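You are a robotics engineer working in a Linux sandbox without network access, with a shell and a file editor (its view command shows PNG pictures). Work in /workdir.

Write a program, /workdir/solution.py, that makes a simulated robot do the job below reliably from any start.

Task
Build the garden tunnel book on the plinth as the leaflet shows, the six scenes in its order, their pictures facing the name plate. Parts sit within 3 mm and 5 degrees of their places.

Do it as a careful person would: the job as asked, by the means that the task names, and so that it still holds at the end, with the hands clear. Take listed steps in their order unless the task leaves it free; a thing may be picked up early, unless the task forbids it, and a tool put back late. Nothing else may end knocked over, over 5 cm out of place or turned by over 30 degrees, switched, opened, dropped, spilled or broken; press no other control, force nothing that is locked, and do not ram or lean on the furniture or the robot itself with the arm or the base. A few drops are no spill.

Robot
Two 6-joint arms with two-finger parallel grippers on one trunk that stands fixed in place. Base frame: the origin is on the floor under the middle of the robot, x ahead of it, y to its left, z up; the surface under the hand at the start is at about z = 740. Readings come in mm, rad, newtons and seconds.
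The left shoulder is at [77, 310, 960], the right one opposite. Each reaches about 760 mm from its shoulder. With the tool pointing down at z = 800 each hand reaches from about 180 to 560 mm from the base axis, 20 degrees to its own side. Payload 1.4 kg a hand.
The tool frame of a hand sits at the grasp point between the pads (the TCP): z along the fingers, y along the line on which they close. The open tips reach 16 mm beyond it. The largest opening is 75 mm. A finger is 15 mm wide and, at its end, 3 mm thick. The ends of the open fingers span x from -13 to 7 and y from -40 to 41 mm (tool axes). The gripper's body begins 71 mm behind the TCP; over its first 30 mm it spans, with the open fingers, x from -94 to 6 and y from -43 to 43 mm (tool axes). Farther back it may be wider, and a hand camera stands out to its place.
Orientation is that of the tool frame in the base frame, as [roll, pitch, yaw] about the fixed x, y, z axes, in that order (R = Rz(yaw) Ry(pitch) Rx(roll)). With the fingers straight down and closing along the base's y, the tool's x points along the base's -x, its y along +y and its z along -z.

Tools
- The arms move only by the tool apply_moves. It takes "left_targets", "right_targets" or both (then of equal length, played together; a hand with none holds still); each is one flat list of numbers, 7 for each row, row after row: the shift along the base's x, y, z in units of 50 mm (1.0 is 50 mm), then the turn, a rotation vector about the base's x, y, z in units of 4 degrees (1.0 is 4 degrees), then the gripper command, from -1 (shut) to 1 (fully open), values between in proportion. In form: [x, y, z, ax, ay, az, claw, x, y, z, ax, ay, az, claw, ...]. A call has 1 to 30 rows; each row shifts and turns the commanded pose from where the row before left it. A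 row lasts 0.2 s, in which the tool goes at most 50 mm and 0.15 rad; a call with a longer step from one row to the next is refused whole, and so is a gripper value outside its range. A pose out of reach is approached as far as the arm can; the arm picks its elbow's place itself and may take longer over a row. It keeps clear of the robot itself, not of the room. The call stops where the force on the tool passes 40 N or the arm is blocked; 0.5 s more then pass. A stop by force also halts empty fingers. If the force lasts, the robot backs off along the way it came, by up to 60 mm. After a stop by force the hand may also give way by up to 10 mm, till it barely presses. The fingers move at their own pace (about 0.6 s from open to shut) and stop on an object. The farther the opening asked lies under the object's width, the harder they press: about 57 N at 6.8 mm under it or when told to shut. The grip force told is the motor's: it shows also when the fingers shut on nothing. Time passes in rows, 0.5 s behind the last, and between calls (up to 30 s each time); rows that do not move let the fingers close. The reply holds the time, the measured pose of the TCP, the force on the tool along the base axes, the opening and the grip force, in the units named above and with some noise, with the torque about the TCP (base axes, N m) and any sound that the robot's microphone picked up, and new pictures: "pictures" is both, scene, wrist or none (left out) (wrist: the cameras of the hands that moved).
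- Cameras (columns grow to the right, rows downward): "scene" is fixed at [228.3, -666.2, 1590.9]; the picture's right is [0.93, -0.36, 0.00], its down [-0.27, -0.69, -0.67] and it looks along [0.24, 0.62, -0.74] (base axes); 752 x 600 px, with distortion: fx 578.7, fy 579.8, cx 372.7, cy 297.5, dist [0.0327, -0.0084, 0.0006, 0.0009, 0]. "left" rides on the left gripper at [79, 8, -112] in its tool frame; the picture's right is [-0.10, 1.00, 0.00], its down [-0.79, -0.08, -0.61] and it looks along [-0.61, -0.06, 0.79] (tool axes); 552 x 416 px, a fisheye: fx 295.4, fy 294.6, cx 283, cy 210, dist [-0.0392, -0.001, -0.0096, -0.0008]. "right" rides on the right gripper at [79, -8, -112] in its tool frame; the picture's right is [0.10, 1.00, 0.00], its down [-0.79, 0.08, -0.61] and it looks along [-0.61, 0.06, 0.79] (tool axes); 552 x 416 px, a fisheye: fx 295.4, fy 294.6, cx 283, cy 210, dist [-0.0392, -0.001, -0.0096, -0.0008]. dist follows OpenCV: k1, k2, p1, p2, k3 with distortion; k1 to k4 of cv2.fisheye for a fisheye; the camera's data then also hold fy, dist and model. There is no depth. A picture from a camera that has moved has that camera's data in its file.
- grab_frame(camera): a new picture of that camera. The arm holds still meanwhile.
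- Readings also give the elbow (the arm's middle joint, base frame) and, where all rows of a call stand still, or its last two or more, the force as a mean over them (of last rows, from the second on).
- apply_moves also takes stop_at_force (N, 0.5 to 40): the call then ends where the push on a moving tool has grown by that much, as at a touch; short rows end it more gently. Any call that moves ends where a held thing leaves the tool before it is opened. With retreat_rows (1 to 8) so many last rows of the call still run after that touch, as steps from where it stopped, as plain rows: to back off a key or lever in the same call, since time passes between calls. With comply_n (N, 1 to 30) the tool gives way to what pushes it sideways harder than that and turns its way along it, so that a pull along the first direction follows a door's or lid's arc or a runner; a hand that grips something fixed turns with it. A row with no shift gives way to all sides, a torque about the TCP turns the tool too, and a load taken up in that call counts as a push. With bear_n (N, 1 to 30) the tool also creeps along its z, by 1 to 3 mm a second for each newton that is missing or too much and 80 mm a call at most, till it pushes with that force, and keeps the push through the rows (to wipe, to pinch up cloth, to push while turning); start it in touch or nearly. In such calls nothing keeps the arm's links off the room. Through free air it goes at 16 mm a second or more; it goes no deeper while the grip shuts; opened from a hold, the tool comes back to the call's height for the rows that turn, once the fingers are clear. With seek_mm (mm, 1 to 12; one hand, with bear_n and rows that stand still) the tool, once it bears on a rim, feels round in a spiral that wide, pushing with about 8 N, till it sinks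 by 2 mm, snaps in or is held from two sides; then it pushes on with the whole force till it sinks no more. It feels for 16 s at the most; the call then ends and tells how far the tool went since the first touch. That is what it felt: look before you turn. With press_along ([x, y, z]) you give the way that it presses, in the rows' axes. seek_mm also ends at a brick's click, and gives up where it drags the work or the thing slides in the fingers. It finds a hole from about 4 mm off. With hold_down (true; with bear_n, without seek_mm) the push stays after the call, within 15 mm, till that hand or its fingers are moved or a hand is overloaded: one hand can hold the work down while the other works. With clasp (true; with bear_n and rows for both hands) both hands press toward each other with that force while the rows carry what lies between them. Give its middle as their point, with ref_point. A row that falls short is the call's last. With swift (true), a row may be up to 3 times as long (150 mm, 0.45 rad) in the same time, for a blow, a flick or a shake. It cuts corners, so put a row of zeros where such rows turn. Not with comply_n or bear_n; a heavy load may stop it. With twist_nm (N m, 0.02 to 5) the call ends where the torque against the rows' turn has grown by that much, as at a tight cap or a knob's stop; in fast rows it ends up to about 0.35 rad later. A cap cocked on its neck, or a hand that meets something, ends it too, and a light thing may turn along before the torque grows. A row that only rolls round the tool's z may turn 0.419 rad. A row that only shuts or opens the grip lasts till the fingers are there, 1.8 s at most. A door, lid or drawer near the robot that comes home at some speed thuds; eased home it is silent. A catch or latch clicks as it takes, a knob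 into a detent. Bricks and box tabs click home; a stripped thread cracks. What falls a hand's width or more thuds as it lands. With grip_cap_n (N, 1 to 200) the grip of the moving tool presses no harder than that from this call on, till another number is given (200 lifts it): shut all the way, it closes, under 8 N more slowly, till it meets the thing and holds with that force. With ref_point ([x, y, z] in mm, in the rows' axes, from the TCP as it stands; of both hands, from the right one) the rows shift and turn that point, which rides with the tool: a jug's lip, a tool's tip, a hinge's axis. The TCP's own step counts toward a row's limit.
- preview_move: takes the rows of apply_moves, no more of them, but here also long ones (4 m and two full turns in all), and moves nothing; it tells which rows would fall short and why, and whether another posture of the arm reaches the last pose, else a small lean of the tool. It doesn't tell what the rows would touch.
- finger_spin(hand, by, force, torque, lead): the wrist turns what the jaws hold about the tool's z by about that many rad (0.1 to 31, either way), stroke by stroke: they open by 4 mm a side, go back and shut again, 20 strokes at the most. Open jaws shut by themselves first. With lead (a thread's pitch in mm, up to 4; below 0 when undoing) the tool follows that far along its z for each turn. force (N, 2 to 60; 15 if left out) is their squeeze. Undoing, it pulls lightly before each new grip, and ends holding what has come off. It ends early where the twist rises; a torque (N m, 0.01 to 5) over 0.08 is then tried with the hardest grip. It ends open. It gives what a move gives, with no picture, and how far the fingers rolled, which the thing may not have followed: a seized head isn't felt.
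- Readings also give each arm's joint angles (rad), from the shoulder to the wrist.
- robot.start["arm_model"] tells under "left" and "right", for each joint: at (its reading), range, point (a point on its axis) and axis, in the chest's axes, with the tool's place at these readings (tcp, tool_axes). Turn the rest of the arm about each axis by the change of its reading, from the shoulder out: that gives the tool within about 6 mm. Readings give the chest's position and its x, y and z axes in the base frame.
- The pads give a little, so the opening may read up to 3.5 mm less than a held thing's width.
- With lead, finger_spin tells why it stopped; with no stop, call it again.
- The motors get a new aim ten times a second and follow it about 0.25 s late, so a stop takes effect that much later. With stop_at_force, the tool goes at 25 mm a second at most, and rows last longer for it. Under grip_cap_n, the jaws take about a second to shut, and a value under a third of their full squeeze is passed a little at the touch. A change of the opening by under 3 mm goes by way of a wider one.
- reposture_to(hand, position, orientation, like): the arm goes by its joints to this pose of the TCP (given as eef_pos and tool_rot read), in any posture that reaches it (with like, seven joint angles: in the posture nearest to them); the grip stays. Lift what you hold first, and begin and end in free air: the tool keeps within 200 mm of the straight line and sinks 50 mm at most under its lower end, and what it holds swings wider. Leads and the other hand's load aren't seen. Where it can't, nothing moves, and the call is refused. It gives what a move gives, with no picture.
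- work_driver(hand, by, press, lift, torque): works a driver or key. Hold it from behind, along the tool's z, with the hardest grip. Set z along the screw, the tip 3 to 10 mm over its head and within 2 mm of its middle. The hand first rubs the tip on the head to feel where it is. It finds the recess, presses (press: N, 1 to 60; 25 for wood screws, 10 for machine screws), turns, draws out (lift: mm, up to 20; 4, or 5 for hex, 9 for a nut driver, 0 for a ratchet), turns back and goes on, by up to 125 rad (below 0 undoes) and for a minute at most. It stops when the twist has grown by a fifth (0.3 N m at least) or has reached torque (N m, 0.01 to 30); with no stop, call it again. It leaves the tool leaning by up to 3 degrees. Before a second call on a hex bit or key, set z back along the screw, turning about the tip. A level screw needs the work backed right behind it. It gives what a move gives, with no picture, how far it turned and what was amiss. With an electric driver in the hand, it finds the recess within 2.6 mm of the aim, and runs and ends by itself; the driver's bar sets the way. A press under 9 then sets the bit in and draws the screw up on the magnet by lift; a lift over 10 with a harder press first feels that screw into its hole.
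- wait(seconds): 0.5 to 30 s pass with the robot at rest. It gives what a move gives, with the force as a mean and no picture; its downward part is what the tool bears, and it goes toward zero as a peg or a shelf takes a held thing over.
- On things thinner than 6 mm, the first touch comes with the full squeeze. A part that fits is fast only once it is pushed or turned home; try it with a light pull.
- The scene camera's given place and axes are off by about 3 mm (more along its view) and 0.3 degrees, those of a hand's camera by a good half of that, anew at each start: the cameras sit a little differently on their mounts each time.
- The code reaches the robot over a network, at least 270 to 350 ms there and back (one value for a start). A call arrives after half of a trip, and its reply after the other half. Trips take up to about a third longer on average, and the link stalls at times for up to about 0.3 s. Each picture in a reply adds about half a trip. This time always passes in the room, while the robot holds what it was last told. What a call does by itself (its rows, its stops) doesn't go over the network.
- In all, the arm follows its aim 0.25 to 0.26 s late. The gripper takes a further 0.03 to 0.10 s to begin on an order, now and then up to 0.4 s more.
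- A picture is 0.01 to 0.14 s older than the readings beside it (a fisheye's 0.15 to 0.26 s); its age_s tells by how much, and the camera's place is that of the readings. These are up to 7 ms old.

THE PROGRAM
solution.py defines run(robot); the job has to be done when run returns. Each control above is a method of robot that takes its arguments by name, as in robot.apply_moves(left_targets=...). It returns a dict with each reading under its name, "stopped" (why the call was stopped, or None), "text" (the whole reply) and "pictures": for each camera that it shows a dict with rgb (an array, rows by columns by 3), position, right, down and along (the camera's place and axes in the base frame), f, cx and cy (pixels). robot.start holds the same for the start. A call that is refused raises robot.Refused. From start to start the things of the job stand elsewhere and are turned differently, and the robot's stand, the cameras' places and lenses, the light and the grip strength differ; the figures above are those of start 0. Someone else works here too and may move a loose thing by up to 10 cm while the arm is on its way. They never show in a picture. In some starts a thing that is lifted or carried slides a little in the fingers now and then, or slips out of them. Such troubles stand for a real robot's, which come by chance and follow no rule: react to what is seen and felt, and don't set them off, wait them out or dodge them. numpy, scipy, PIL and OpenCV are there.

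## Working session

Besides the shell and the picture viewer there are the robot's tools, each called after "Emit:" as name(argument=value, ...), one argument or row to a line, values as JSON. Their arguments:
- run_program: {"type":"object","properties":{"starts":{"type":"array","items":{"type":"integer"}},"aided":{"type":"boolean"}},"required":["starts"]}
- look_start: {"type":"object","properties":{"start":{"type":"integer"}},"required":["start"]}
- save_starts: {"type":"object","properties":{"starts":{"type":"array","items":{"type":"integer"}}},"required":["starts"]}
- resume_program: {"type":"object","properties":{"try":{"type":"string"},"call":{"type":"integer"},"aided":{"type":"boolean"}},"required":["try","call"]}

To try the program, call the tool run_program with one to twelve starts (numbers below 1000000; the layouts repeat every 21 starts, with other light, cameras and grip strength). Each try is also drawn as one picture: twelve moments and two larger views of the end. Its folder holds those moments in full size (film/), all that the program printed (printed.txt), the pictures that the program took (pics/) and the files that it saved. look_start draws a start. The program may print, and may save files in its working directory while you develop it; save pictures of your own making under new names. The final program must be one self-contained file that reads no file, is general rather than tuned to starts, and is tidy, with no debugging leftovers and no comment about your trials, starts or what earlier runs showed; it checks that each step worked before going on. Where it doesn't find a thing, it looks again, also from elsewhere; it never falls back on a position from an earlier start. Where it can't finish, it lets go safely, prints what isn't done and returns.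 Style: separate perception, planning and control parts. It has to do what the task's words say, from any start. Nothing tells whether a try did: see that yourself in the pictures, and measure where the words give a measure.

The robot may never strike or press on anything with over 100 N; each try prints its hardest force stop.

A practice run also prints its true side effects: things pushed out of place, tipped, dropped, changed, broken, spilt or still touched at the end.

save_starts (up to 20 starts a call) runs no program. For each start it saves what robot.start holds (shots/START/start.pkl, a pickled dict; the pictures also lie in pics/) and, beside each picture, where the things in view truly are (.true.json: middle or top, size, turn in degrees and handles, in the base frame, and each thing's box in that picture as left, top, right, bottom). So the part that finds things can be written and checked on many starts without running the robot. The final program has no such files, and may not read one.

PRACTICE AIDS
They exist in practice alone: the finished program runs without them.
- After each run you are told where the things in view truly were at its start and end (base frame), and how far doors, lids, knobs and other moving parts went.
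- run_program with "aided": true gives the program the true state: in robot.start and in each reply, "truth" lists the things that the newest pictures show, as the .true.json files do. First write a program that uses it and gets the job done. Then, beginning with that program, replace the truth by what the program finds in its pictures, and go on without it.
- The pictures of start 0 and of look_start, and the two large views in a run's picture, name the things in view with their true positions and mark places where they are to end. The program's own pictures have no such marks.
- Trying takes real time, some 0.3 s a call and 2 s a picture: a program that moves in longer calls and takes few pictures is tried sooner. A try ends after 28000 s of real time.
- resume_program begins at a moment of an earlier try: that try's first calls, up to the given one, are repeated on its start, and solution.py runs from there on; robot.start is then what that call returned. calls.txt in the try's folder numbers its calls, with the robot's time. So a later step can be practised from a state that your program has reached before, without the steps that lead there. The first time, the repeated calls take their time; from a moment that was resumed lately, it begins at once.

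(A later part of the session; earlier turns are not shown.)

Emit:
run_program(
  starts=[86,87,90,95,96,98,102,108,116,129],
)

```text
start 86: the program ran to its end; ended at 199 s after 105 calls; force stops 0; side effects: none; picture: runs/041_start86/film.png
truly, at the start (base frame, mm): weighted plinth middle [589.0, -8.0, 753.0], turned -92.0 degrees; grooved wall middle [530.0, 331.0, 799.0], turned -90.0 degrees; grooved wall middle [530.0, 276.0, 799.0], turned -90.0 degrees; blue sky scene middle [598.0, 160.0, 786.0], turned -90.0 degrees; yellow cottage scene middle [510.0, 160.0, 786.0], turned -90.0 degrees; green fence scene middle [466.0, 160.0, 786.0], turned -90.0 degrees; purple vine scene middle [484.0, -248.0, 786.0], turned -90.0 degrees; pink blossom scene middle [554.0, 160.0, 786.0], turned -90.0 degrees; cream arch scene middle [550.0, -248.0, 786.0], turned -90.0 degrees; pergola roof middle [371.0, -25.0, 751.0], turned 37.0 degrees; gold crest middle [596.0, -378.0, 772.0], turned -90.0 degrees; board for walls and scenes middle [530.0, 230.0, 751.0], turned -90.0 degrees; board for roof and scenes middle [530.0, -320.0, 750.0], turned -90.0 degrees
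truly, at the end (base frame, mm): weighted plinth middle [326.0, 3.0, 753.0], turned -48.0 degrees; grooved wall middle [530.0, 331.0, 799.0], turned -90.0 degrees; grooved wall middle [530.0, 276.0, 799.0], turned -90.0 degrees; blue sky scene middle [598.0, 160.0, 786.0], turned -90.0 degrees; yellow cottage scene middle [510.0, 160.0, 786.0], turned -90.0 degrees; green fence scene middle [466.0, 160.0, 786.0], turned -90.0 degrees; purple vine scene middle [484.0, -248.0, 786.0], turned -90.0 degrees; pink blossom scene middle [554.0, 160.0, 786.0], turned -90.0 degrees; cream arch scene middle [550.0, -248.0, 786.0], turned -90.0 degrees; pergola roof middle [316.0, 239.0, 751.0], turned 40.0 degrees; gold crest middle [596.0, -378.0, 772.0], turned -90.0 degrees; board for roof and scenes middle [530.0, -320.0, 750.0], turned -90.0 degrees; board for walls and scenes middle [530.0, 230.0, 751.0], turned -90.0 degrees
[1/13] INJECT far [609.  -9. 106.]
[1/32] the roof has been moved

start 87: the program ran to its end; ended at 490 s after 175 calls; force stops 0; side effects: none; picture: runs/041_start87/film.png
truly, at the start (base frame, mm): weighted plinth middle [546.0, -31.0, 753.0], turned 95.0 degrees; grooved wall middle [536.0, 365.0, 799.0], turned -95.0 degrees; grooved wall middle [532.0, 310.0, 799.0], turned -95.0 degrees; blue sky scene middle [590.0, 188.0, 786.0], turned -95.0 degrees; yellow cottage scene middle [503.0, 195.0, 786.0], turned -95.0 degrees; green fence scene middle [459.0, 199.0, 786.0], turned -95.0 degrees; purple vine scene middle [484.0, -198.0, 786.0], turned -90.0 degrees; pink blossom scene middle [546.0, 192.0, 786.0], turned -95.0 degrees; cream arch scene middle [550.0, -198.0, 786.0], turned -90.0 degrees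; pergola roof middle [512.0, -375.0, 760.0], turned 83.0 degrees; gold crest middle [596.0, -328.0, 772.0], turned -90.0 degrees; board for roof and scenes middle [530.0, -270.0, 750.0], turned -90.0 degrees; board for walls and scenes middle [528.0, 264.0, 751.0], turned -95.0 degrees
truly, at the end (base frame, mm): weighted plinth middle [485.0, 158.0, 796.0], turned 77.0 degrees; grooved wall middle [508.0, 440.0, 799.0], turned -92.0 degrees; grooved wall middle [505.0, 385.0, 799.0], turned -92.0 degrees; blue sky scene middle [572.0, 267.0, 786.0], turned -92.0 degrees; yellow cottage scene middle [472.0, 271.0, 785.0], turned -92.0 degrees; green fence scene middle [432.0, 272.0, 786.0], turned -92.0 degrees; purple vine scene middle [486.0, -199.0, 786.0], turned -91.0 degrees; pink blossom scene middle [527.0, 269.0, 786.0], turned -92.0 degrees; cream arch scene middle [551.0, -199.0, 786.0], turned -91.0 degrees; pergola roof middle [512.0, -376.0, 760.0], turned 83.0 degrees; gold crest middle [596.0, -330.0, 772.0], turned -91.0 degrees; board for walls and scenes middle [504.0, 339.0, 751.0], turned -92.0 degrees; board for roof and scenes middle [531.0, -271.0, 750.0], turned -91.0 degrees
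[1/13] INJECT far [612. -53.  83.]
[1/26] the left hand has not got to its place
[1/27] the left arm has stopped: stopped in row 13 (left hand): the held thing left the tool; the commanded
[1/30] the plinth is not where it was
[1/79] cannot find: plinth
[1/127] cannot find: plinth
[1/175] cannot find: plinth
[1/175] NOT DONE ['first wall', 'second wall', 'blue', 'yellow', 'green', 'purple', 'pink', 'cream', 'roof',

start 90: the program ran to its end; ended at 128 s after 46 calls; force stops 0; side effects: none; picture: runs/041_start90/film.png
truly, at the start (base frame, mm): weighted plinth middle [493.0, 85.0, 753.0], turned -9.0 degrees; grooved wall middle [525.0, 428.0, 799.0], turned -90.0 degrees; grooved wall middle [525.0, 373.0, 799.0], turned -90.0 degrees; blue sky scene middle [594.0, 257.0, 786.0], turned -90.0 degrees; yellow cottage scene middle [506.0, 256.0, 786.0], turned -90.0 degrees; green fence scene middle [462.0, 256.0, 786.0], turned -90.0 degrees; purple vine scene middle [492.0, -136.0, 786.0], turned -87.0 degrees; pink blossom scene middle [550.0, 257.0, 786.0], turned -90.0 degrees; cream arch scene middle [558.0, -133.0, 786.0], turned -87.0 degrees; pergola roof middle [455.0, -338.0, 760.0], turned -57.0 degrees; gold crest middle [610.0, -260.0, 772.0], turned -87.0 degrees; board for roof and scenes middle [542.0, -205.0, 750.0], turned -87.0 degrees; board for walls and scenes middle [525.0, 326.0, 751.0], turned -90.0 degrees
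truly, at the end (base frame, mm): weighted plinth middle [325.0, 1.0, 753.0], turned -48.0 degrees; grooved wall middle [525.0, 428.0, 799.0], turned -90.0 degrees; grooved wall middle [525.0, 373.0, 799.0], turned -90.0 degrees; blue sky scene middle [594.0, 257.0, 786.0], turned -90.0 degrees; yellow cottage scene middle [506.0, 256.0, 786.0], turned -90.0 degrees; green fence scene middle [462.0, 256.0, 786.0], turned -90.0 degrees; purple vine scene middle [492.0, -136.0, 786.0], turned -87.0 degrees; pink blossom scene middle [550.0, 257.0, 786.0], turned -90.0 degrees; cream arch scene middle [558.0, -133.0, 786.0], turned -87.0 degrees; pergola roof middle [455.0, -338.0, 760.0], turned -57.0 degrees; gold crest middle [610.0, -260.0, 772.0], turned -87.0 degrees; board for roof and scenes middle [542.0, -205.0, 750.0], turned -87.0 degrees; board for walls and scenes middle [525.0, 326.0, 751.0], turned -90.0 degrees
[1/13] INJECT far [619. 104.  -6.]

start 95: the program ran to its end; ended at 172 s after 85 calls; force stops 0; side effects: none; picture: runs/041_start95/film.png
truly, at the start (base frame, mm): weighted plinth middle [513.0, 73.0, 753.0], turned 80.0 degrees; grooved wall middle [538.0, 420.0, 799.0], turned -91.0 degrees; grooved wall middle [537.0, 365.0, 799.0], turned -91.0 degrees; blue sky scene middle [604.0, 247.0, 786.0], turned -91.0 degrees; yellow cottage scene middle [516.0, 249.0, 786.0], turned -91.0 degrees; green fence scene middle [472.0, 249.0, 786.0], turned -91.0 degrees; purple vine scene middle [512.0, -137.0, 786.0], turned -97.0 degrees; pink blossom scene middle [560.0, 248.0, 786.0], turned -91.0 degrees; cream arch scene middle [578.0, -145.0, 786.0], turned -97.0 degrees; pergola roof middle [431.0, -133.0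, 757.0], turned 91.0 degrees; gold crest middle [608.0, -280.0, 772.0], turned -97.0 degrees; board for walls and scenes middle [537.0, 318.0, 751.0], turned -91.0 degrees
truly, at the end (base frame, mm): weighted plinth middle [329.0, 2.0, 753.0], turned 131.0 degrees; grooved wall middle [538.0, 420.0, 799.0], turned -91.0 degrees; grooved wall middle [537.0, 365.0, 799.0], turned -91.0 degrees; blue sky scene middle [604.0, 247.0, 786.0], turned -91.0 degrees; yellow cottage scene middle [516.0, 249.0, 786.0], turned -91.0 degrees; green fence scene middle [472.0, 249.0, 786.0], turned -91.0 degrees; purple vine scene middle [512.0, -137.0, 786.0], turned -97.0 degrees; pink blossom scene middle [560.0, 248.0, 786.0], turned -91.0 degrees; cream arch scene middle [578.0, -145.0, 786.0], turned -97.0 degrees; pergola roof middle [361.0, -239.0, 751.0], turned 91.0 degrees; gold crest middle [608.0, -280.0, 772.0], turned -97.0 degrees; board for roof and scenes middle [550.0, -214.0, 750.0], turned -97.0 degrees; board for walls and scenes middle [537.0, 318.0, 751.0], turned -91.0 degrees
[1/13] INJECT far [615.  89.  77.]

start 96: the program ran to its end; ended at 135 s after 48 calls; force stops 1, the hardest at 49 N; side effects: none; picture: runs/041_start96/film.png
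truly, at the start (base frame, mm): weighted plinth middle [487.0, 52.0, 753.0], turned 15.0 degrees; grooved wall middle [545.0, 427.0, 799.0], turned -91.0 degrees; grooved wall middle [544.0, 372.0, 799.0], turned -91.0 degrees; blue sky scene middle [610.0, 254.0, 786.0], turned -91.0 degrees; yellow cottage scene middle [522.0, 256.0, 786.0], turned -91.0 degrees; green fence scene middle [478.0, 256.0, 786.0], turned -91.0 degrees; purple vine scene middle [499.0, -164.0, 786.0], turned -85.0 degrees; pink blossom scene middle [566.0, 255.0, 786.0], turned -91.0 degrees; cream arch scene middle [565.0, -159.0, 786.0], turned -85.0 degrees; pergola roof middle [428.0, -313.0, 757.0], turned 179.0 degrees; gold crest middle [622.0, -284.0, 772.0], turned -85.0 degrees; board for roof and scenes middle [551.0, -232.0, 750.0], turned -85.0 degrees; board for walls and scenes middle [543.0, 325.0, 751.0], turned -91.0 degrees
truly, at the end (base frame, mm): weighted plinth middle [327.0, 6.0, 753.0], turned -48.0 degrees; grooved wall middle [545.0, 427.0, 799.0], turned -91.0 degrees; grooved wall middle [544.0, 372.0, 799.0], turned -91.0 degrees; blue sky scene middle [610.0, 254.0, 786.0], turned -91.0 degrees; yellow cottage scene middle [522.0, 256.0, 786.0], turned -91.0 degrees; green fence scene middle [478.0, 256.0, 786.0], turned -91.0 degrees; purple vine scene middle [499.0, -164.0, 786.0], turned -85.0 degrees; pink blossom scene middle [566.0, 255.0, 786.0], turned -91.0 degrees; cream arch scene middle [565.0, -159.0, 786.0], turned -85.0 degrees; pergola roof middle [428.0, -313.0, 757.0], turned 179.0 degrees; gold crest middle [622.0, -284.0, 772.0], turned -85.0 degrees; board for roof and scenes middle [551.0, -232.0, 750.0], turned -85.0 degrees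; board for walls and scenes middle [543.0, 325.0, 751.0], turned -91.0 degrees
[1/13] INJECT far [615.  12.   7.]
[1/26] the left hand has not got to its place
[1/27] the left arm has stopped: stopped in row 5 (left hand): the held thing left the tool; the commanded 
[1/30] the plinth has been moved

start 98: the program ran to its end; ended at 108 s after 32 calls; force stops 0; side effects: none; picture: runs/041_start98/film.png
truly, at the start (base frame, mm): weighted plinth middle [497.0, 103.0, 753.0], turned 43.0 degrees; grooved wall middle [523.0, 481.0, 799.0], turned -89.0 degrees; grooved wall middle [524.0, 426.0, 799.0], turned -89.0 degrees; blue sky scene middle [593.0, 311.0, 786.0], turned -89.0 degrees; yellow cottage scene middle [505.0, 310.0, 786.0], turned -89.0 degrees; green fence scene middle [461.0, 309.0, 786.0], turned -89.0 degrees; purple vine scene middle [478.0, -103.0, 786.0], turned -84.0 degrees; pink blossom scene middle [549.0, 310.0, 786.0], turned -89.0 degrees; cream arch scene middle [544.0, -96.0, 786.0], turned -84.0 degrees; pergola roof middle [495.0, -281.0, 760.0], turned 112.0 degrees; gold crest middle [604.0, -220.0, 772.0], turned -84.0 degrees; board for walls and scenes middle [524.0, 380.0, 751.0], turned -89.0 degrees; board for roof and scenes middle [532.0, -170.0, 750.0], turned -84.0 degrees
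truly, at the end (base frame, mm): weighted plinth middle [322.0, 13.0, 753.0], turned -48.0 degrees; grooved wall middle [523.0, 481.0, 799.0], turned -89.0 degrees; grooved wall middle [524.0, 426.0, 799.0], turned -89.0 degrees; blue sky scene middle [593.0, 311.0, 786.0], turned -89.0 degrees; yellow cottage scene middle [505.0, 310.0, 786.0], turned -89.0 degrees; green fence scene middle [461.0, 309.0, 786.0], turned -89.0 degrees; purple vine scene middle [478.0, -103.0, 786.0], turned -84.0 degrees; pink blossom scene middle [549.0, 310.0, 786.0], turned -89.0 degrees; cream arch scene middle [544.0, -96.0, 786.0], turned -84.0 degrees; pergola roof middle [495.0, -281.0, 760.0], turned 112.0 degrees; gold crest middle [604.0, -220.0, 772.0], turned -84.0 degrees; board for roof and scenes middle [532.0, -170.0, 750.0], turned -84.0 degrees; board for walls and scenes middle [524.0, 380.0, 751.0], turned -89.0 degrees
[1/13] no far place

start 102: the program ran to its end; ended at 134 s after 50 calls; force stops 0; side effects: none; picture: runs/041_start102/film.png
truly, at the start (base frame, mm): weighted plinth middle [491.0, -69.0, 753.0], turned 10.0 degrees; grooved wall middle [560.0, 333.0, 799.0], turned -98.0 degrees; grooved wall middle [552.0, 278.0, 799.0], turned -98.0 degrees; blue sky scene middle [603.0, 153.0, 786.0], turned -98.0 degrees; yellow cottage scene middle [516.0, 166.0, 786.0], turned -98.0 degrees; green fence scene middle [472.0, 172.0, 786.0], turned -98.0 degrees; purple vine scene middle [510.0, -246.0, 786.0], turned -89.0 degrees; pink blossom scene middle [559.0, 160.0, 786.0], turned -98.0 degrees; cream arch scene middle [576.0, -244.0, 786.0], turned -89.0 degrees; pergola roof middle [471.0, -445.0, 760.0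], turned 140.0 degrees; gold crest middle [626.0, -373.0, 772.0], turned -89.0 degrees; board for walls and scenes middle [545.0, 232.0, 751.0], turned -98.0 degrees; board for roof and scenes middle [558.0, -316.0, 750.0], turned -89.0 degrees
truly, at the end (base frame, mm): weighted plinth middle [352.0, -11.0, 753.0], turned -40.0 degrees; grooved wall middle [560.0, 333.0, 799.0], turned -98.0 degrees; grooved wall middle [552.0, 278.0, 799.0], turned -98.0 degrees; blue sky scene middle [603.0, 153.0, 786.0], turned -98.0 degrees; yellow cottage scene middle [516.0, 166.0, 786.0], turned -98.0 degrees; green fence scene middle [472.0, 172.0, 786.0], turned -98.0 degrees; purple vine scene middle [507.0, -244.0, 786.0], turned -87.0 degrees; pink blossom scene middle [559.0, 160.0, 786.0], turned -98.0 degrees; cream arch scene middle [567.0, -241.0, 786.0], turned -87.0 degrees; pergola roof middle [471.0, -445.0, 760.0], turned 142.0 degrees; gold crest middle [623.0, -368.0, 772.0], turned -87.0 degrees; board for roof and scenes middle [554.0, -314.0, 750.0], turned -87.0 degrees; board for walls and scenes middle [545.0, 232.0, 751.0], turned -98.0 degrees; tunnel book leaflet middle [789.0, -36.0, 873.0], turned -88.0 degrees
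[1/13] INJECT far [618. -76.  -3.]

start 108: the program ran to its end; ended at 134 s after 60 calls; force stops 0; side effects: none; picture: runs/041_start108/film.png
truly, at the start (base frame, mm): weighted plinth middle [546.0, -31.0, 753.0], turned 95.0 degrees; grooved wall middle [536.0, 365.0, 799.0], turned -95.0 degrees; grooved wall middle [532.0, 310.0, 799.0], turned -95.0 degrees; blue sky scene middle [590.0, 188.0, 786.0], turned -95.0 degrees; yellow cottage scene middle [503.0, 195.0, 786.0], turned -95.0 degrees; green fence scene middle [459.0, 199.0, 786.0], turned -95.0 degrees; purple vine scene middle [484.0, -198.0, 786.0], turned -90.0 degrees; pink blossom scene middle [546.0, 192.0, 786.0], turned -95.0 degrees; cream arch scene middle [550.0, -198.0, 786.0], turned -90.0 degrees; pergola roof middle [512.0, -375.0, 760.0], turned 83.0 degrees; gold crest middle [596.0, -328.0, 772.0], turned -90.0 degrees; board for walls and scenes middle [528.0, 264.0, 751.0], turned -95.0 degrees; board for roof and scenes middle [530.0, -270.0, 750.0], turned -90.0 degrees
truly, at the end (base frame, mm): weighted plinth middle [337.0, -2.0, 753.0], turned 130.0 degrees; grooved wall middle [536.0, 365.0, 799.0], turned -95.0 degrees; grooved wall middle [532.0, 310.0, 799.0], turned -95.0 degrees; blue sky scene middle [590.0, 188.0, 786.0], turned -95.0 degrees; yellow cottage scene middle [503.0, 195.0, 786.0], turned -95.0 degrees; green fence scene middle [459.0, 199.0, 786.0], turned -95.0 degrees; purple vine scene middle [484.0, -198.0, 786.0], turned -90.0 degrees; pink blossom scene middle [546.0, 192.0, 786.0], turned -95.0 degrees; cream arch scene middle [550.0, -198.0, 786.0], turned -90.0 degrees; pergola roof middle [512.0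, -375.0, 760.0], turned 83.0 degrees; gold crest middle [596.0, -328.0, 772.0], turned -90.0 degrees; board for roof and scenes middle [530.0, -270.0, 750.0], turned -90.0 degrees; board for walls and scenes middle [528.0, 264.0, 751.0], turned -95.0 degrees
[1/13] INJECT far [610. -17. 121.]
[1/57] the left arm has stopped: stopped in row 2 (left hand): the held thing left the tool; the commanded

start 116: the program ran to its end; ended at 170 s after 66 calls; force stops 0; side effects: none; picture: runs/041_start116/film.png
truly, at the start (base frame, mm): weighted plinth middle [513.0, 73.0, 753.0], turned 79.0 degrees; grooved wall middle [538.0, 420.0, 799.0], turned -91.0 degrees; grooved wall middle [537.0, 365.0, 799.0], turned -91.0 degrees; blue sky scene middle [604.0, 247.0, 786.0], turned -91.0 degrees; yellow cottage scene middle [516.0, 248.0, 786.0], turned -91.0 degrees; green fence scene middle [472.0, 249.0, 786.0], turned -91.0 degrees; purple vine scene middle [512.0, -137.0, 786.0], turned -97.0 degrees; pink blossom scene middle [560.0, 248.0, 786.0], turned -91.0 degrees; cream arch scene middle [578.0, -145.0, 786.0], turned -97.0 degrees; pergola roof middle [431.0, -133.0, 757.0], turned 91.0 degrees; gold crest middle [608.0, -280.0, 772.0], turned -97.0 degrees; board for roof and scenes middle [550.0, -214.0, 750.0], turned -97.0 degrees; board for walls and scenes middle [537.0, 318.0, 751.0], turned -91.0 degrees
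truly, at the end (base frame, mm): weighted plinth middle [315.0, 24.0, 753.0], turned 133.0 degrees; grooved wall middle [538.0, 420.0, 799.0], turned -91.0 degrees; grooved wall middle [537.0, 365.0, 799.0], turned -91.0 degrees; blue sky scene middle [604.0, 247.0, 786.0], turned -91.0 degrees; yellow cottage scene middle [516.0, 248.0, 786.0], turned -91.0 degrees; green fence scene middle [472.0, 249.0, 786.0], turned -91.0 degrees; purple vine scene middle [512.0, -137.0, 786.0], turned -97.0 degrees; pink blossom scene middle [560.0, 248.0, 786.0], turned -91.0 degrees; cream arch scene middle [578.0, -145.0, 786.0], turned -97.0 degrees; pergola roof middle [431.0, -133.0, 757.0], turned 91.0 degrees; gold crest middle [608.0, -280.0, 772.0], turned -97.0 degrees; board for roof and scenes middle [550.0, -214.0, 750.0], turned -97.0 degrees; board for walls and scenes middle [537.0, 318.0, 751.0], turned -91.0 degrees
[1/13] INJECT far [608.  44.  64.]
[1/26] the left hand has not got to its place
[1/27] the left arm has stopped: stopped in row 5 (left hand): the held thing left the tool; the commanded 
[1/30] the plinth has been moved

start 129: the program ran to its end; ended at 103 s after 45 calls; force stops 0; side effects: none; picture: runs/041_start129/film.png
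truly, at the start (base frame, mm): weighted plinth middle [546.0, -31.0, 753.0], turned 95.0 degrees; grooved wall middle [536.0, 365.0, 799.0], turned -95.0 degrees; grooved wall middle [532.0, 310.0, 799.0], turned -95.0 degrees; blue sky scene middle [590.0, 188.0, 786.0], turned -95.0 degrees; yellow cottage scene middle [503.0, 195.0, 786.0], turned -95.0 degrees; green fence scene middle [459.0, 199.0, 786.0], turned -95.0 degrees; purple vine scene middle [484.0, -198.0, 786.0], turned -90.0 degrees; pink blossom scene middle [546.0, 192.0, 786.0], turned -95.0 degrees; cream arch scene middle [550.0, -198.0, 786.0], turned -90.0 degrees; pergola roof middle [512.0, -375.0, 760.0], turned 83.0 degrees; gold crest middle [596.0, -328.0, 772.0], turned -90.0 degrees; board for roof and scenes middle [530.0, -270.0, 750.0], turned -90.0 degrees; board for walls and scenes middle [528.0, 264.0, 751.0], turned -95.0 degrees
truly, at the end (base frame, mm): weighted plinth middle [328.0, -3.0, 753.0], turned 131.0 degrees; grooved wall middle [536.0, 365.0, 799.0], turned -95.0 degrees; grooved wall middle [532.0, 310.0, 799.0], turned -95.0 degrees; blue sky scene middle [590.0, 188.0, 786.0], turned -95.0 degrees; yellow cottage scene middle [503.0, 195.0, 786.0], turned -95.0 degrees; green fence scene middle [459.0, 199.0, 786.0], turned -95.0 degrees; purple vine scene middle [484.0, -198.0, 786.0], turned -90.0 degrees; pink blossom scene middle [546.0, 192.0, 786.0], turned -95.0 degrees; cream arch scene middle [550.0, -198.0, 786.0], turned -90.0 degrees; pergola roof middle [512.0, -375.0, 760.0], turned 83.0 degrees; gold crest middle [596.0, -328.0, 772.0], turned -90.0 degrees; board for roof and scenes middle [530.0, -270.0, 750.0], turned -90.0 degrees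; board for walls and scenes middle [528.0, 264.0, 751.0], turned -95.0 degrees
[1/13] INJECT far [605. -46.  92.]
[1/27] the fingers have not got round the plinth
```

```bash
cd /workdir; for k in 87 96 116 102 108 129; do echo "#### $k"; sed -n '/== step 1 /,/== step 2 /p' runs/041_start$k/notes.txt | grep -v -E "   look|   view|discover|  fit|second guess" | cut -c1-215 | head -34; done
```

```text
#### 87
== step 1 call 13 t 34.40 real 71 cpu 12
!! INJECT far [612. -53.  83.]
drag left flip 180 tilt 40 12 [612.35 -53.09 740.    -0.    -0.    83.4 ]
   aim [ 0.27  2.6  23.95] lean 0.02 joints [0.61 0.86 1.45 0.32 2.   0.62]
   aim [-0.81  0.26 13.7 ] lean 0.04 joints [0.61 0.87 1.47 0.28 2.   0.62]
   aim [-0.9  -0.52  0.29] lean 0.06 joints [0.61 0.9  1.48 0.24 2.   0.62]
   closing lean 0 abs 0.00
   shut 16.60 [-0.24  0.23  0.51  0.15 -0.69  0.01]
   REPLY l t 55.10 F [ 2.7 -2.3 -9.4] miss [-2.   0.  -9.  -0.2  0.6  0.3] op 16.60 [] None
   drag 70.89 11.00 [ 1.95 -0.    9.05  0.24 -0.6  -0.26] 16.60
   REPLY l t 58.60 F [-12.3   6.4   5.7] miss [-24.7   8.9  -1.6   2.3   6.2  -1.9] op 16.60 [] None
   drag 31.10 1.93 [26.69 -8.89 10.67 -2.08 -6.82  1.67] 16.60
   REPLY l t 60.20 F [ -1.    0.4 -10. ] miss [-10.8   7.8 -20.5   3.3   2.8  -1.2] op 16.60 [] None
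   drag 16.72 1.20 [ 37.49 -16.66  31.17  -5.36  -9.67   2.85] 16.60
   REPLY l t 61.30 F [-1.9  0.  -4.4] miss [-2.   9.1 14.4  0.1 -2.8 -0.5] op 16.60 ['left hand out of reach, approached as far as the arm can: row 1 (row 1: the arm is stretched; short by 7.0 mm and 0.0 rad)'] None
   REPLY l t 62.80 F [-5.5  1.8 17.2] miss [ 62.5 -39.   48.5 -12.4 -15.6   4.1] op 16.60 [] None
!! the left hand has not got to its place
drag right flip 180 tilt 20 12 [324.69   0.   739.89   0.07  -0.   131.43]
   REPLY l t 67.60 F [-4.4  1.1 -0.6] miss [ 218.5 -110.1  -63.5    9.3  -17.5   -8.4] op 0.00 ['stopped in row 13 (left hand): the held thing left the tool; the commanded pose is now the measured one'] stopped in r
!! the left arm has stopped: stopped in row 13 (left hand): the held thing left the tool; the commanded pose is now the measured one
drag right flip 180 tilt 20 12 [324.69   0.   739.89   0.07  -0.   131.43]
!! the plinth is not where it was
!! cannot find: plinth
!! cannot find: plinth
!! cannot find: plinth
!! NOT DONE ['first wall', 'second wall', 'blue', 'yellow', 'green', 'purple', 'pink', 'cream', 'roof', 'crest']
roof [ 511.03 -376.46  748.15    0.16    0.19   82.59]
crest [ 595.32 -330.64  748.35   -0.63    0.66  -90.7 ]
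wall board [506.37 340.04 740.01  -0.01   0.   -92.71]
roof board [ 530.4  -271.68  740.17    0.07    0.02  -90.75]
first wall [508.47 389.86 748.41  -0.46  -0.32 -92.63]
second wall [511.25 445.15 748.4   -0.31  -0.25 -92.6 ]
blue [569.07 267.02 748.6   -2.84   3.18 -92.87]
yellow [480.88 271.3  748.99  -2.73   2.96 -92.74]
#### 96
== step 1 call 13 t 33.10 real 60 cpu 12
!! INJECT far [615.  12.   7.]
drag left flip 180 tilt 30 12 [615.12  12.04 740.    -0.    -0.     7.34]
   aim [-1.15 -1.4  24.4 ] lean 0.01 joints [ 0.58  0.58  1.86  0.21  1.25 -0.66]
   aim [-0.5  -0.27 11.21] lean 0.02 joints [ 0.58  0.61  1.87  0.17  1.24 -0.67]
   aim [ 1.04  1.34 -0.81] lean 0.03 joints [ 0.58  0.64  1.88  0.14  1.24 -0.68]
   closing lean 0 abs 0.00
   shut 16.60 [ 0.42 -1.36  0.06  0.21  0.34  0.28]
   REPLY l t 78.90 F [  2.2  -0.8 -11.4] miss [-1.1  0.2 -7.4  0.3  0.5 -0. ] op 16.60 [] None
   drag 135.20 7.25 [ 1.12 -0.21  7.36 -0.31 -0.5   0.05] 16.60
   REPLY l t 82.60 F [-12.4   3.6   0.3] miss [-24.9   7.7   0.3   1.9   6.9   2.1] op 16.90 [] None
   drag 31.26 2.43 [26.   -7.95  7.04 -2.21 -7.45 -2.03] 16.90
   REPLY l t 84.00 F [-6.1  3.3 25.2] miss [-0.6 -5.3 21.8 -3.1 -0.7  0.9] op 17.30 ['left hand out of reach, approached as far as the arm can: row 3 (row 3: the arm is stretched; short by 5.0 mm and 0.0 rad)'] None
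   drag 6.49 0.72 [ 26.56  -2.62 -14.75   0.87  -6.78  -2.95] 17.30
   REPLY l t 85.00 F [-8.8  7.  12.1] miss [ 15.7 -18.1  29.5  -5.7  -3.8   0.1] op 18.30 ['stopped in row 1 (left hand): the force on the tool passed its limit at 49 N (the readings are from after the stop); the co
   REPLY l t 87.00 F [ 6.8 -1.8 -5.6] miss [-30.5  19.2 -31.2   5.    8.5   1.5] op 17.10 [] None
!! the left hand has not got to its place
drag left flip 180 tilt 0 12 [324.35   0.   739.94   0.02   0.03 -48.63]
   REPLY l t 90.50 F [ 6.4 -2.9 -0.6] miss [ 11.4  -8.1 -10.2  -0.9  -1.1  -0.3] op 0.00 ['stopped in row 5 (left hand): the held thing left the tool; the commanded pose is now the measured one'] stopped in row 5 (l
!! the left arm has stopped: stopped in row 5 (left hand): the held thing left the tool; the commanded pose is now the measured one
drag left flip 180 tilt 0 12 [324.35   0.   739.94   0.02   0.03 -48.63]
!! the plinth has been moved
drag left flip 180 tilt 30 12 [324.35   0.   740.     0.01   0.01 -48.63]
   aim [ 4.26 -3.52 24.49] lean 0.02 joints [ 0.52  0.99  1.1   0.61  1.2  -0.8 ]
   aim [ 0.11  0.78 10.39] lean 0.04 joints [ 0.53  0.99  1.15  0.54  1.2  -0.8 ]
   aim [-1.22  0.95  0.77] lean 0.05 joints [ 0.53  1.02  1.14  0.53  1.19 -0.8 ]
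   closing lean 0 abs 0.00
   shut 16.60 [-1.28 -0.5   0.12  0.27 -0.16  0.1 ]
   REPLY l t 109.90 F [-0.2  0.2 -8.4] miss [ 0.2  0.4 -8.9  0.1  0.1 -0.1] op 16.60 [] None
   drag 265.83 59.06 [-0.2  -0.39  8.85 -0.11 -0.11  0.06] 16.60
   REPLY l t 116.80 F [ 4.4 -0.4 -9.8] miss [ 7.   6.9  2.6  2.4 -1.   2.4] op 16.60 [] None
   REPLY l t 118.40 F [ 3.9  0.1 -8.6] miss [ 7.8  5.3  2.3  2.1 -1.5  2.5] op 16.60 [] None
   drag 13.02 2.31 [-7.97 -5.7   6.5  -2.24  1.4  -2.48] 16.60
   drag 0.29 0.07 [-7.87 -5.87  5.88 -2.52  1.17 -2.55] 16.60
#### 116
== step 1 call 13 t 34.50 real 71 cpu 11
!! INJECT far [608.  44.  64.]
drag left flip 180 tilt 30 12 [608.46  43.54 740.     0.    -0.    63.93]
   aim [ 0.32  3.98 24.35] lean 0.02 joints [0.64 0.85 1.39 0.4  1.78 0.37]
   aim [1.23 0.19 9.94] lean 0.03 joints [0.63 0.87 1.42 0.35 1.78 0.37]
   aim [-0.09 -0.6   1.31] lean 0.04 joints [0.63 0.88 1.44 0.31 1.78 0.37]
   closing lean 0 abs 0.00
   shut 16.50 [-0.65  0.02 -1.19  0.26 -0.46 -0.17]
   REPLY l t 81.60 F [ 1.7  0.3 -9.7] miss [-0.9  0.1 -8.6  0.2  0.4 -0.5] op 16.50 [] None
   drag 100.07 15.07 [ 0.92 -0.1   8.6  -0.18 -0.38  0.46] 16.50
   REPLY l t 85.20 F [-2.7  0.2  0.9] miss [-25.2  11.9  -2.1   2.2   6.1   3.4] op 16.50 [] None
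   drag 35.00 3.60 [ 26.14 -12.01  10.71  -2.35  -6.44  -2.95] 16.50
   REPLY l t 86.50 F [-10.4   3.4   5.7] miss [-13.3   8.2   2.4   0.2   0.6   2. ] op 16.50 ['left hand out of reach, approached as far as the arm can: row 2 (row 2: the arm is stretched; short by 4.0 mm and 0.0 ra
   drag 18.20 2.01 [ 39.44 -20.25   8.32  -2.52  -7.07  -4.92] 16.50
   REPLY l t 87.60 F [-9.   3.1  2. ] miss [-15.5   9.8  -3.7   0.3   0.6   2.1] op 16.50 ['left hand out of reach, approached as far as the arm can: row 1 (row 1: the arm is stretched; short by 8.0 mm and 0.017 rad
   REPLY l t 89.10 F [ 6.  -4.7  2.9] miss [ 42.3 -22.6  16.3  -3.8 -10.9  -6.1] op 16.50 [] None
!! the left hand has not got to its place
drag left flip 180 tilt 10 12 [312.59  24.   739.83   0.06   0.01 132.49]
   REPLY l t 93.10 F [-0.6  0.2 -0.3] miss [-16.2   5.8 -14.7   0.5   5.1   2.3] op 0.00 ['stopped in row 5 (left hand): the held thing left the tool; the commanded pose is now the measured one'] stopped in row 5 (l
!! the left arm has stopped: stopped in row 5 (left hand): the held thing left the tool; the commanded pose is now the measured one
drag left flip 180 tilt 10 12 [312.59  24.   739.83   0.06   0.01 132.49]
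!! the plinth has been moved
drag left flip 180 tilt 20 12 [312.59  24.   739.93   0.01  -0.01 132.49]
   aim [ 0.35 -0.98 22.07] lean 0.03 joints [ 0.35  1.01  1.06  0.7   1.57 -0.03]
   aim [ 0.92 -0.01 11.57] lean 0.04 joints [ 0.35  1.03  1.06  0.69  1.56 -0.03]
   aim [ 0.18 -0.05 -0.13] lean 0.05 joints [ 0.35  1.05  1.08  0.65  1.56 -0.04]
   closing lean 0 abs 0.00
   shut 16.50 [ 0.31  0.58  0.56  0.19 -0.14  0.28]
   REPLY l t 114.20 F [  8.9  -3.  -11.2] miss [-0.2  0.3 -8.3  0.1  0.1  0.1] op 16.50 [] None
   drag 230.54 62.85 [ 0.19 -0.35  8.28 -0.14 -0.07 -0.1 ] 16.50
   REPLY l t 121.10 F [  4.3  -3.1 -10.4] miss [-3.2  4.5  4.7  1.2  0.7 -1. ] op 16.50 [] None
   REPLY l t 122.70 F [ 1.8  0.5 -8.7] miss [14.3 14.8  5.4  1.2  0.8 -9.5] op 16.50 ["left hand out of reach, approached as far as the arm can: row 4 (row 4: the arm would meet the robot's body; short by 3.0 mm and
   drag 9.12 9.55 [-14.13 -15.11   2.83  -1.35  -0.87   9.41] 16.50
   REPLY l t 123.80 F [ 2.3 -0.1 -9.1] miss [13.6 14.9 -0.1 -0.  -0.2 -9.6] op 16.50 ["left hand out of reach, approached as far as the arm can: row 1 (row 1: the arm would meet the robot's body; short by 5.0 mm and
#### 102
== step 1 call 13 t 35.90 real 64 cpu 13
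!! INJECT far [618. -76.  -3.]
drag right flip 180 tilt -5 12 [618.07 -75.54 740.    -0.    -0.    -3.07]
   aim [-0.19 -0.32 26.48] lean 0.01 joints [0.41 0.64 1.75 0.65 1.46 1.83]
   aim [-0.64 -1.61 10.78] lean 0.01 joints [0.41 0.68 1.75 0.61 1.47 1.85]
   aim [-0.99  1.31  9.46] lean 0.02 joints [0.41 0.68 1.76 0.61 1.47 1.85]
   aim [ 0.14 -0.12  2.21] lean 0.02 joints [0.41 0.69 1.76 0.59 1.47 1.85]
   closing lean 0 abs 0.00
   shut 16.60 [-0.2   0.23  1.02 -0.   -0.06  0.06]
   REPLY r t 84.30 F [  1.3   1.  -11.2] miss [-1.6 -1.8 -7.1 -0.5  0.5 -0. ] op 16.60 [] None
   drag 127.84 12.37 [ 1.56  1.77  7.09  0.47 -0.47  0.05] 16.60
   REPLY r t 88.00 F [-9.6 -2.2 -4. ] miss [-14.2   1.3   1.   -0.7   1.7   2.3] op 16.60 [] None
   drag 15.70 2.32 [15.81  0.47  6.12  1.21 -2.18 -2.27] 16.60
   REPLY r t 89.50 F [-10.3  -0.6  -4. ] miss [-1.4  1.3  0.4  0.   0.2  0.5] op 16.60 [] None
   drag 2.36 0.51 [17.16 -0.86  5.69  1.19 -2.39 -2.78] 16.60
   REPLY r t 90.80 F [-7.7 -2.  -2.9] miss [14.4 -0.   5.   1.2 -2.4 -2.4] op 16.70 [] None
   dragged [612.69 -70.55 740.01   0.     0.01  -1.97] 31.87
drag right flip 0 tilt 30 12 [324.58   0.   740.01  -0.     0.01 -48.59]
   aim [-2.56  1.96 29.11] lean -0.00 joints [ 0.36  0.97  1.12  0.76  1.07 -1.1 ]
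   aim [-1.21 -0.76 11.46] lean -0.01 joints [ 0.36  1.01  1.11  0.72  1.07 -1.1 ]
   aim [-0.16  0.24 -0.18] lean -0.02 joints [ 0.36  1.03  1.12  0.69  1.06 -1.1 ]
   closing lean 0 abs 0.00
   shut 16.60 [-0.23  0.42  0.6  -0.39 -0.26  0.16]
   REPLY r t 112.50 F [-4.2 -1.2 -8.6] miss [ 0.1 -1.5 -7.7 -0.2  0.4 -0.3] op 16.60 [] None
   drag 297.38 46.40 [-0.13  1.49  7.68  0.17 -0.39  0.26] 16.60
   REPLY r t 119.40 F [ 4.8  2.  -9.3] miss [ 1.4 -1.7 -1.8 -1.3 -0.4  0.3] op 16.60 [] None
   REPLY r t 121.30 F [  2.2   0.5 -11.2] miss [10.4 -6.4 -1.1 -1.5 -0.3  2.9] op 16.60 ["right hand out of reach, approached as far as the arm can: row 5 (row 5: the arm would meet the robot's body; short by 4.0 mm
   drag 12.47 3.00 [-10.55   7.92   8.75   1.69  -0.12  -2.63] 16.60
   REPLY r t 122.40 F [  2.1   0.2 -10.5] miss [10.1 -7.   0.1 -0.1 -0.4  3. ] op 16.60 ["right hand out of reach, approached as far as the arm can: row 1 (row 1: the arm would meet the robot's body; short by 6.0 mm
   drag 12.47 3.00 [-20.66  14.88   8.63   1.8    0.29  -5.62] 16.60
   REPLY r t 123.40 F [  2.7   0.  -11.2] miss [10.1 -6.9  0.1 -0.2 -0.4  2.9] op 16.60 ["right hand out of reach, approached as far as the arm can: row 1 (row 1: the arm would meet the robot's body; short by 7.0 mm
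   REPLY r t 124.90 F [-12.8  -0.8  18.3] miss [-12.9   7.8   7.9   2.6   3.8  -1.8] op 16.90 [] None
   REPLY r t 126.40 F [-8.1 -1.2 16.3] miss [ 0.4  1.4  0.1  0.3 -0.   1.8] op 22.30 [] None
   REPLY r t 127.80 F [ 0.2  0.6 -1.5] miss [13.9 -5.9 -4.  -1.3 -3.8 -0.4] op 22.90 [] None
#### 108
== step 1 call 13 t 35.60 real 78 cpu 14
!! INJECT far [610. -17. 121.]
drag right flip 180 tilt 35 12 [609.79 -16.54 740.     0.     0.   120.52]
   aim [-3.21 -1.88 27.32] lean 0.01 joints [0.69 1.01 1.11 0.52 1.91 0.53]
   aim [ 0.24 -0.35 11.54] lean 0.02 joints [0.69 1.02 1.16 0.47 1.91 0.54]
   aim [ 0.57 -0.04 -0.21] lean 0.03 joints [0.69 1.04 1.17 0.44 1.91 0.54]
   closing lean 0 abs 0.00
   shut 16.70 [ 0.7  -0.82  0.31  0.04 -0.02  0.11]
   REPLY r t 52.00 F [ 4.   3.6 -8.6] miss [-0.9  0.3 -9.4 -0.   0.1  0.3] op 16.70 [] None
   drag 65.68 25.50 [ 0.87 -0.28  9.41  0.01 -0.12 -0.29] 16.70
   REPLY r t 55.40 F [-8.9 -3.1  2.1] miss [-21.4 -12.8  -1.3  -2.2   5.1  -4.3] op 16.70 [] None
   drag 32.68 4.32 [22.3  12.5  10.72  2.17 -5.22  3.97] 16.70
   REPLY r t 57.00 F [-14.4  -6.9   5.7] miss [-5.9 -5.7 -0.3 -0.9  1.9  0.1] op 16.70 [] None
   drag 9.22 0.05 [28.22 18.15 11.03  3.12 -7.15  3.89] 16.70
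   REPLY r t 58.20 F [-3.4 -0.8 10.9] miss [-4.3 -4.9 -0.2 -0.9  1.4  0.1] op 16.70 [] None
   REPLY r t 59.60 F [-4.4 -1.5  4.6] miss [30.8 21.6 13.7  4.1 -8.5  3.2] op 16.70 [] None
   dragged [605.88 -21.47 739.96  -0.     0.01 119.63] -29.89
drag right flip 180 tilt 35 12 [324.59   0.   739.96  -0.     0.01 131.43]
   aim [ 2.55 -1.16 28.91] lean -0.00 joints [0.59 1.03 1.07 0.46 1.62 0.07]
   aim [ 0.36 -0.13 11.47] lean -0.00 joints [0.59 1.07 1.08 0.41 1.62 0.08]
   aim [-0.19 -0.04  0.47] lean -0.01 joints [0.58 1.09 1.08 0.38 1.61 0.09]
   closing lean 0 abs 0.00
   shut 16.70 [-0.06  0.65  0.42 -0.03  0.08  0.22]
   REPLY r t 82.30 F [-0.6 -1.5 -8.2] miss [-0.4 -1.6 -9.  -0.4  0.3  0.4] op 16.70 [] None
   drag 281.99 11.40 [ 0.43  1.65  9.05  0.39 -0.32 -0.39] 16.70
   REPLY r t 88.70 F [ 4.1  1.9 -8.5] miss [20.3 -6.1  0.9 -0.8  0.2 -2.1] op 16.70 ["right hand out of reach, approached as far as the arm can: row 28 (row 28: the arm would meet the robot's body; short by 6.0 mm a
   drag 21.54 2.16 [-19.9    7.78   8.11   1.19  -0.54   1.67] 16.70
   REPLY r t 89.70 F [ 5.2  1.1 -8.8] miss [20.3 -6.8 -0.1 -0.   0.  -2.2] op 16.70 ["right hand out of reach, approached as far as the arm can: row 1 (row 1: the arm would meet the robot's body; short by 11.0 mm an
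   drag 21.48 2.17 [-40.24  14.58   8.23   1.2   -0.56   3.83] 16.70
   REPLY r t 90.80 F [ 4.5  1.9 -9. ] miss [20.2 -6.9 -0.1 -0.   0.  -2.2] op 16.70 ["right hand out of reach, approached as far as the arm can: row 1 (row 1: the arm would meet the robot's body; short by 12.0 mm an
   REPLY r t 92.20 F [-14.6  -2.   18.3] miss [-15.1  16.3   9.    3.6   3.2   2. ] op 16.90 [] None
   REPLY r t 93.40 F [-9.7  0.8 11.7] miss [ 1.   2.2 -0.1  0.8  0.4  0.1] op 22.40 [] None
   REPLY r t 94.80 F [ 0.6  0.4 -1.9] miss [ 14.  -11.   -4.5  -2.7  -3.7  -1.6] op 23.00 [] None
   dragged [381.8  -17.28 740.     0.     0.01 125.02] -10.41
#### 129
== step 1 call 13 t 36.90 real 84 cpu 14
!! INJECT far [605. -46.  92.]
drag left flip 180 tilt 40 12 [605.19 -46.06 740.     0.    -0.    91.88]
   aim [ 2.05  3.04 22.43] lean 0.02 joints [0.62 0.86 1.46 0.3  2.   0.62]
   aim [ 1.67  2.23 14.  ] lean 0.04 joints [0.61 0.88 1.47 0.28 2.   0.62]
   aim [ 0.08  2.51 13.95] lean 0.06 joints [0.61 0.89 1.45 0.29 2.   0.62]
   aim [-1.68  2.44 14.01] lean 0.07 joints [0.61 0.89 1.46 0.27 2.   0.62]
   aim [-1.77  2.45 14.11] lean 0.08 joints [0.61 0.88 1.47 0.26 2.   0.62]
   REPLY l t 63.10 F [-9.4 -2.  22.8] miss [ 6.4 -2.1 11.   0.1 -1.9  0.1] op 22.60 [] None
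   aim [-7.14  3.39 13.78] lean 0.10 joints [0.61 0.9  1.46 0.24 2.02 0.61]
   REPLY l t 65.40 F [-0.3 -1.7  5. ] miss [ 0.5 -0.5 -9.3 -0.8  0.  -0.1] op 22.20 [] None
!! the fingers have not got round the plinth
drag right flip 180 tilt 20 12 [324.69   0.   739.75   0.11  -0.03 131.43]
   REPLY l t 71.20 F [1.7 0.9 0.2] miss [-11.2  10.1 -10.    2.1   3.   -1. ] op 22.60 [] None
   aim [-3.05 -0.59 26.51] lean 0.09 joints [0.41 1.05 0.98 0.81 1.69 0.33]
   aim [ 1.13  0.54 11.08] lean 0.09 joints [0.41 1.06 1.02 0.76 1.69 0.33]
   aim [-0.02  0.14 -0.87] lean 0.10 joints [0.41 1.08 1.02 0.74 1.69 0.33]
   closing lean 0 abs 0.00
   shut 16.60 [ 0.03 -0.13  0.57  0.06  0.12 -0.04]
   REPLY r t 85.00 F [ -2.1  -0.6 -10. ] miss [ 0.4 -0.7 -8.4 -0.3  0.1 -0.1] op 16.60 [] None
   drag 224.74 37.48 [-0.4   0.73  8.41  0.28 -0.1   0.09] 16.60
   REPLY r t 90.90 F [  5.1   1.9 -10.4] miss [ 4.5 -5.8  3.7 -1.2 -1.  -2.2] op 16.60 [] None
   drag 8.62 2.34 [-4.92  6.56  4.72  1.46  0.86  2.32] 16.60
   drag 3.20 0.37 [-7.27  7.93  4.19  1.75  1.29  2.66] 16.60
   dragged [329.97  -1.74 740.     0.01   0.   130.22] -1.61
== step 2 call 42 t 96.90 real 192 cpu 26
```

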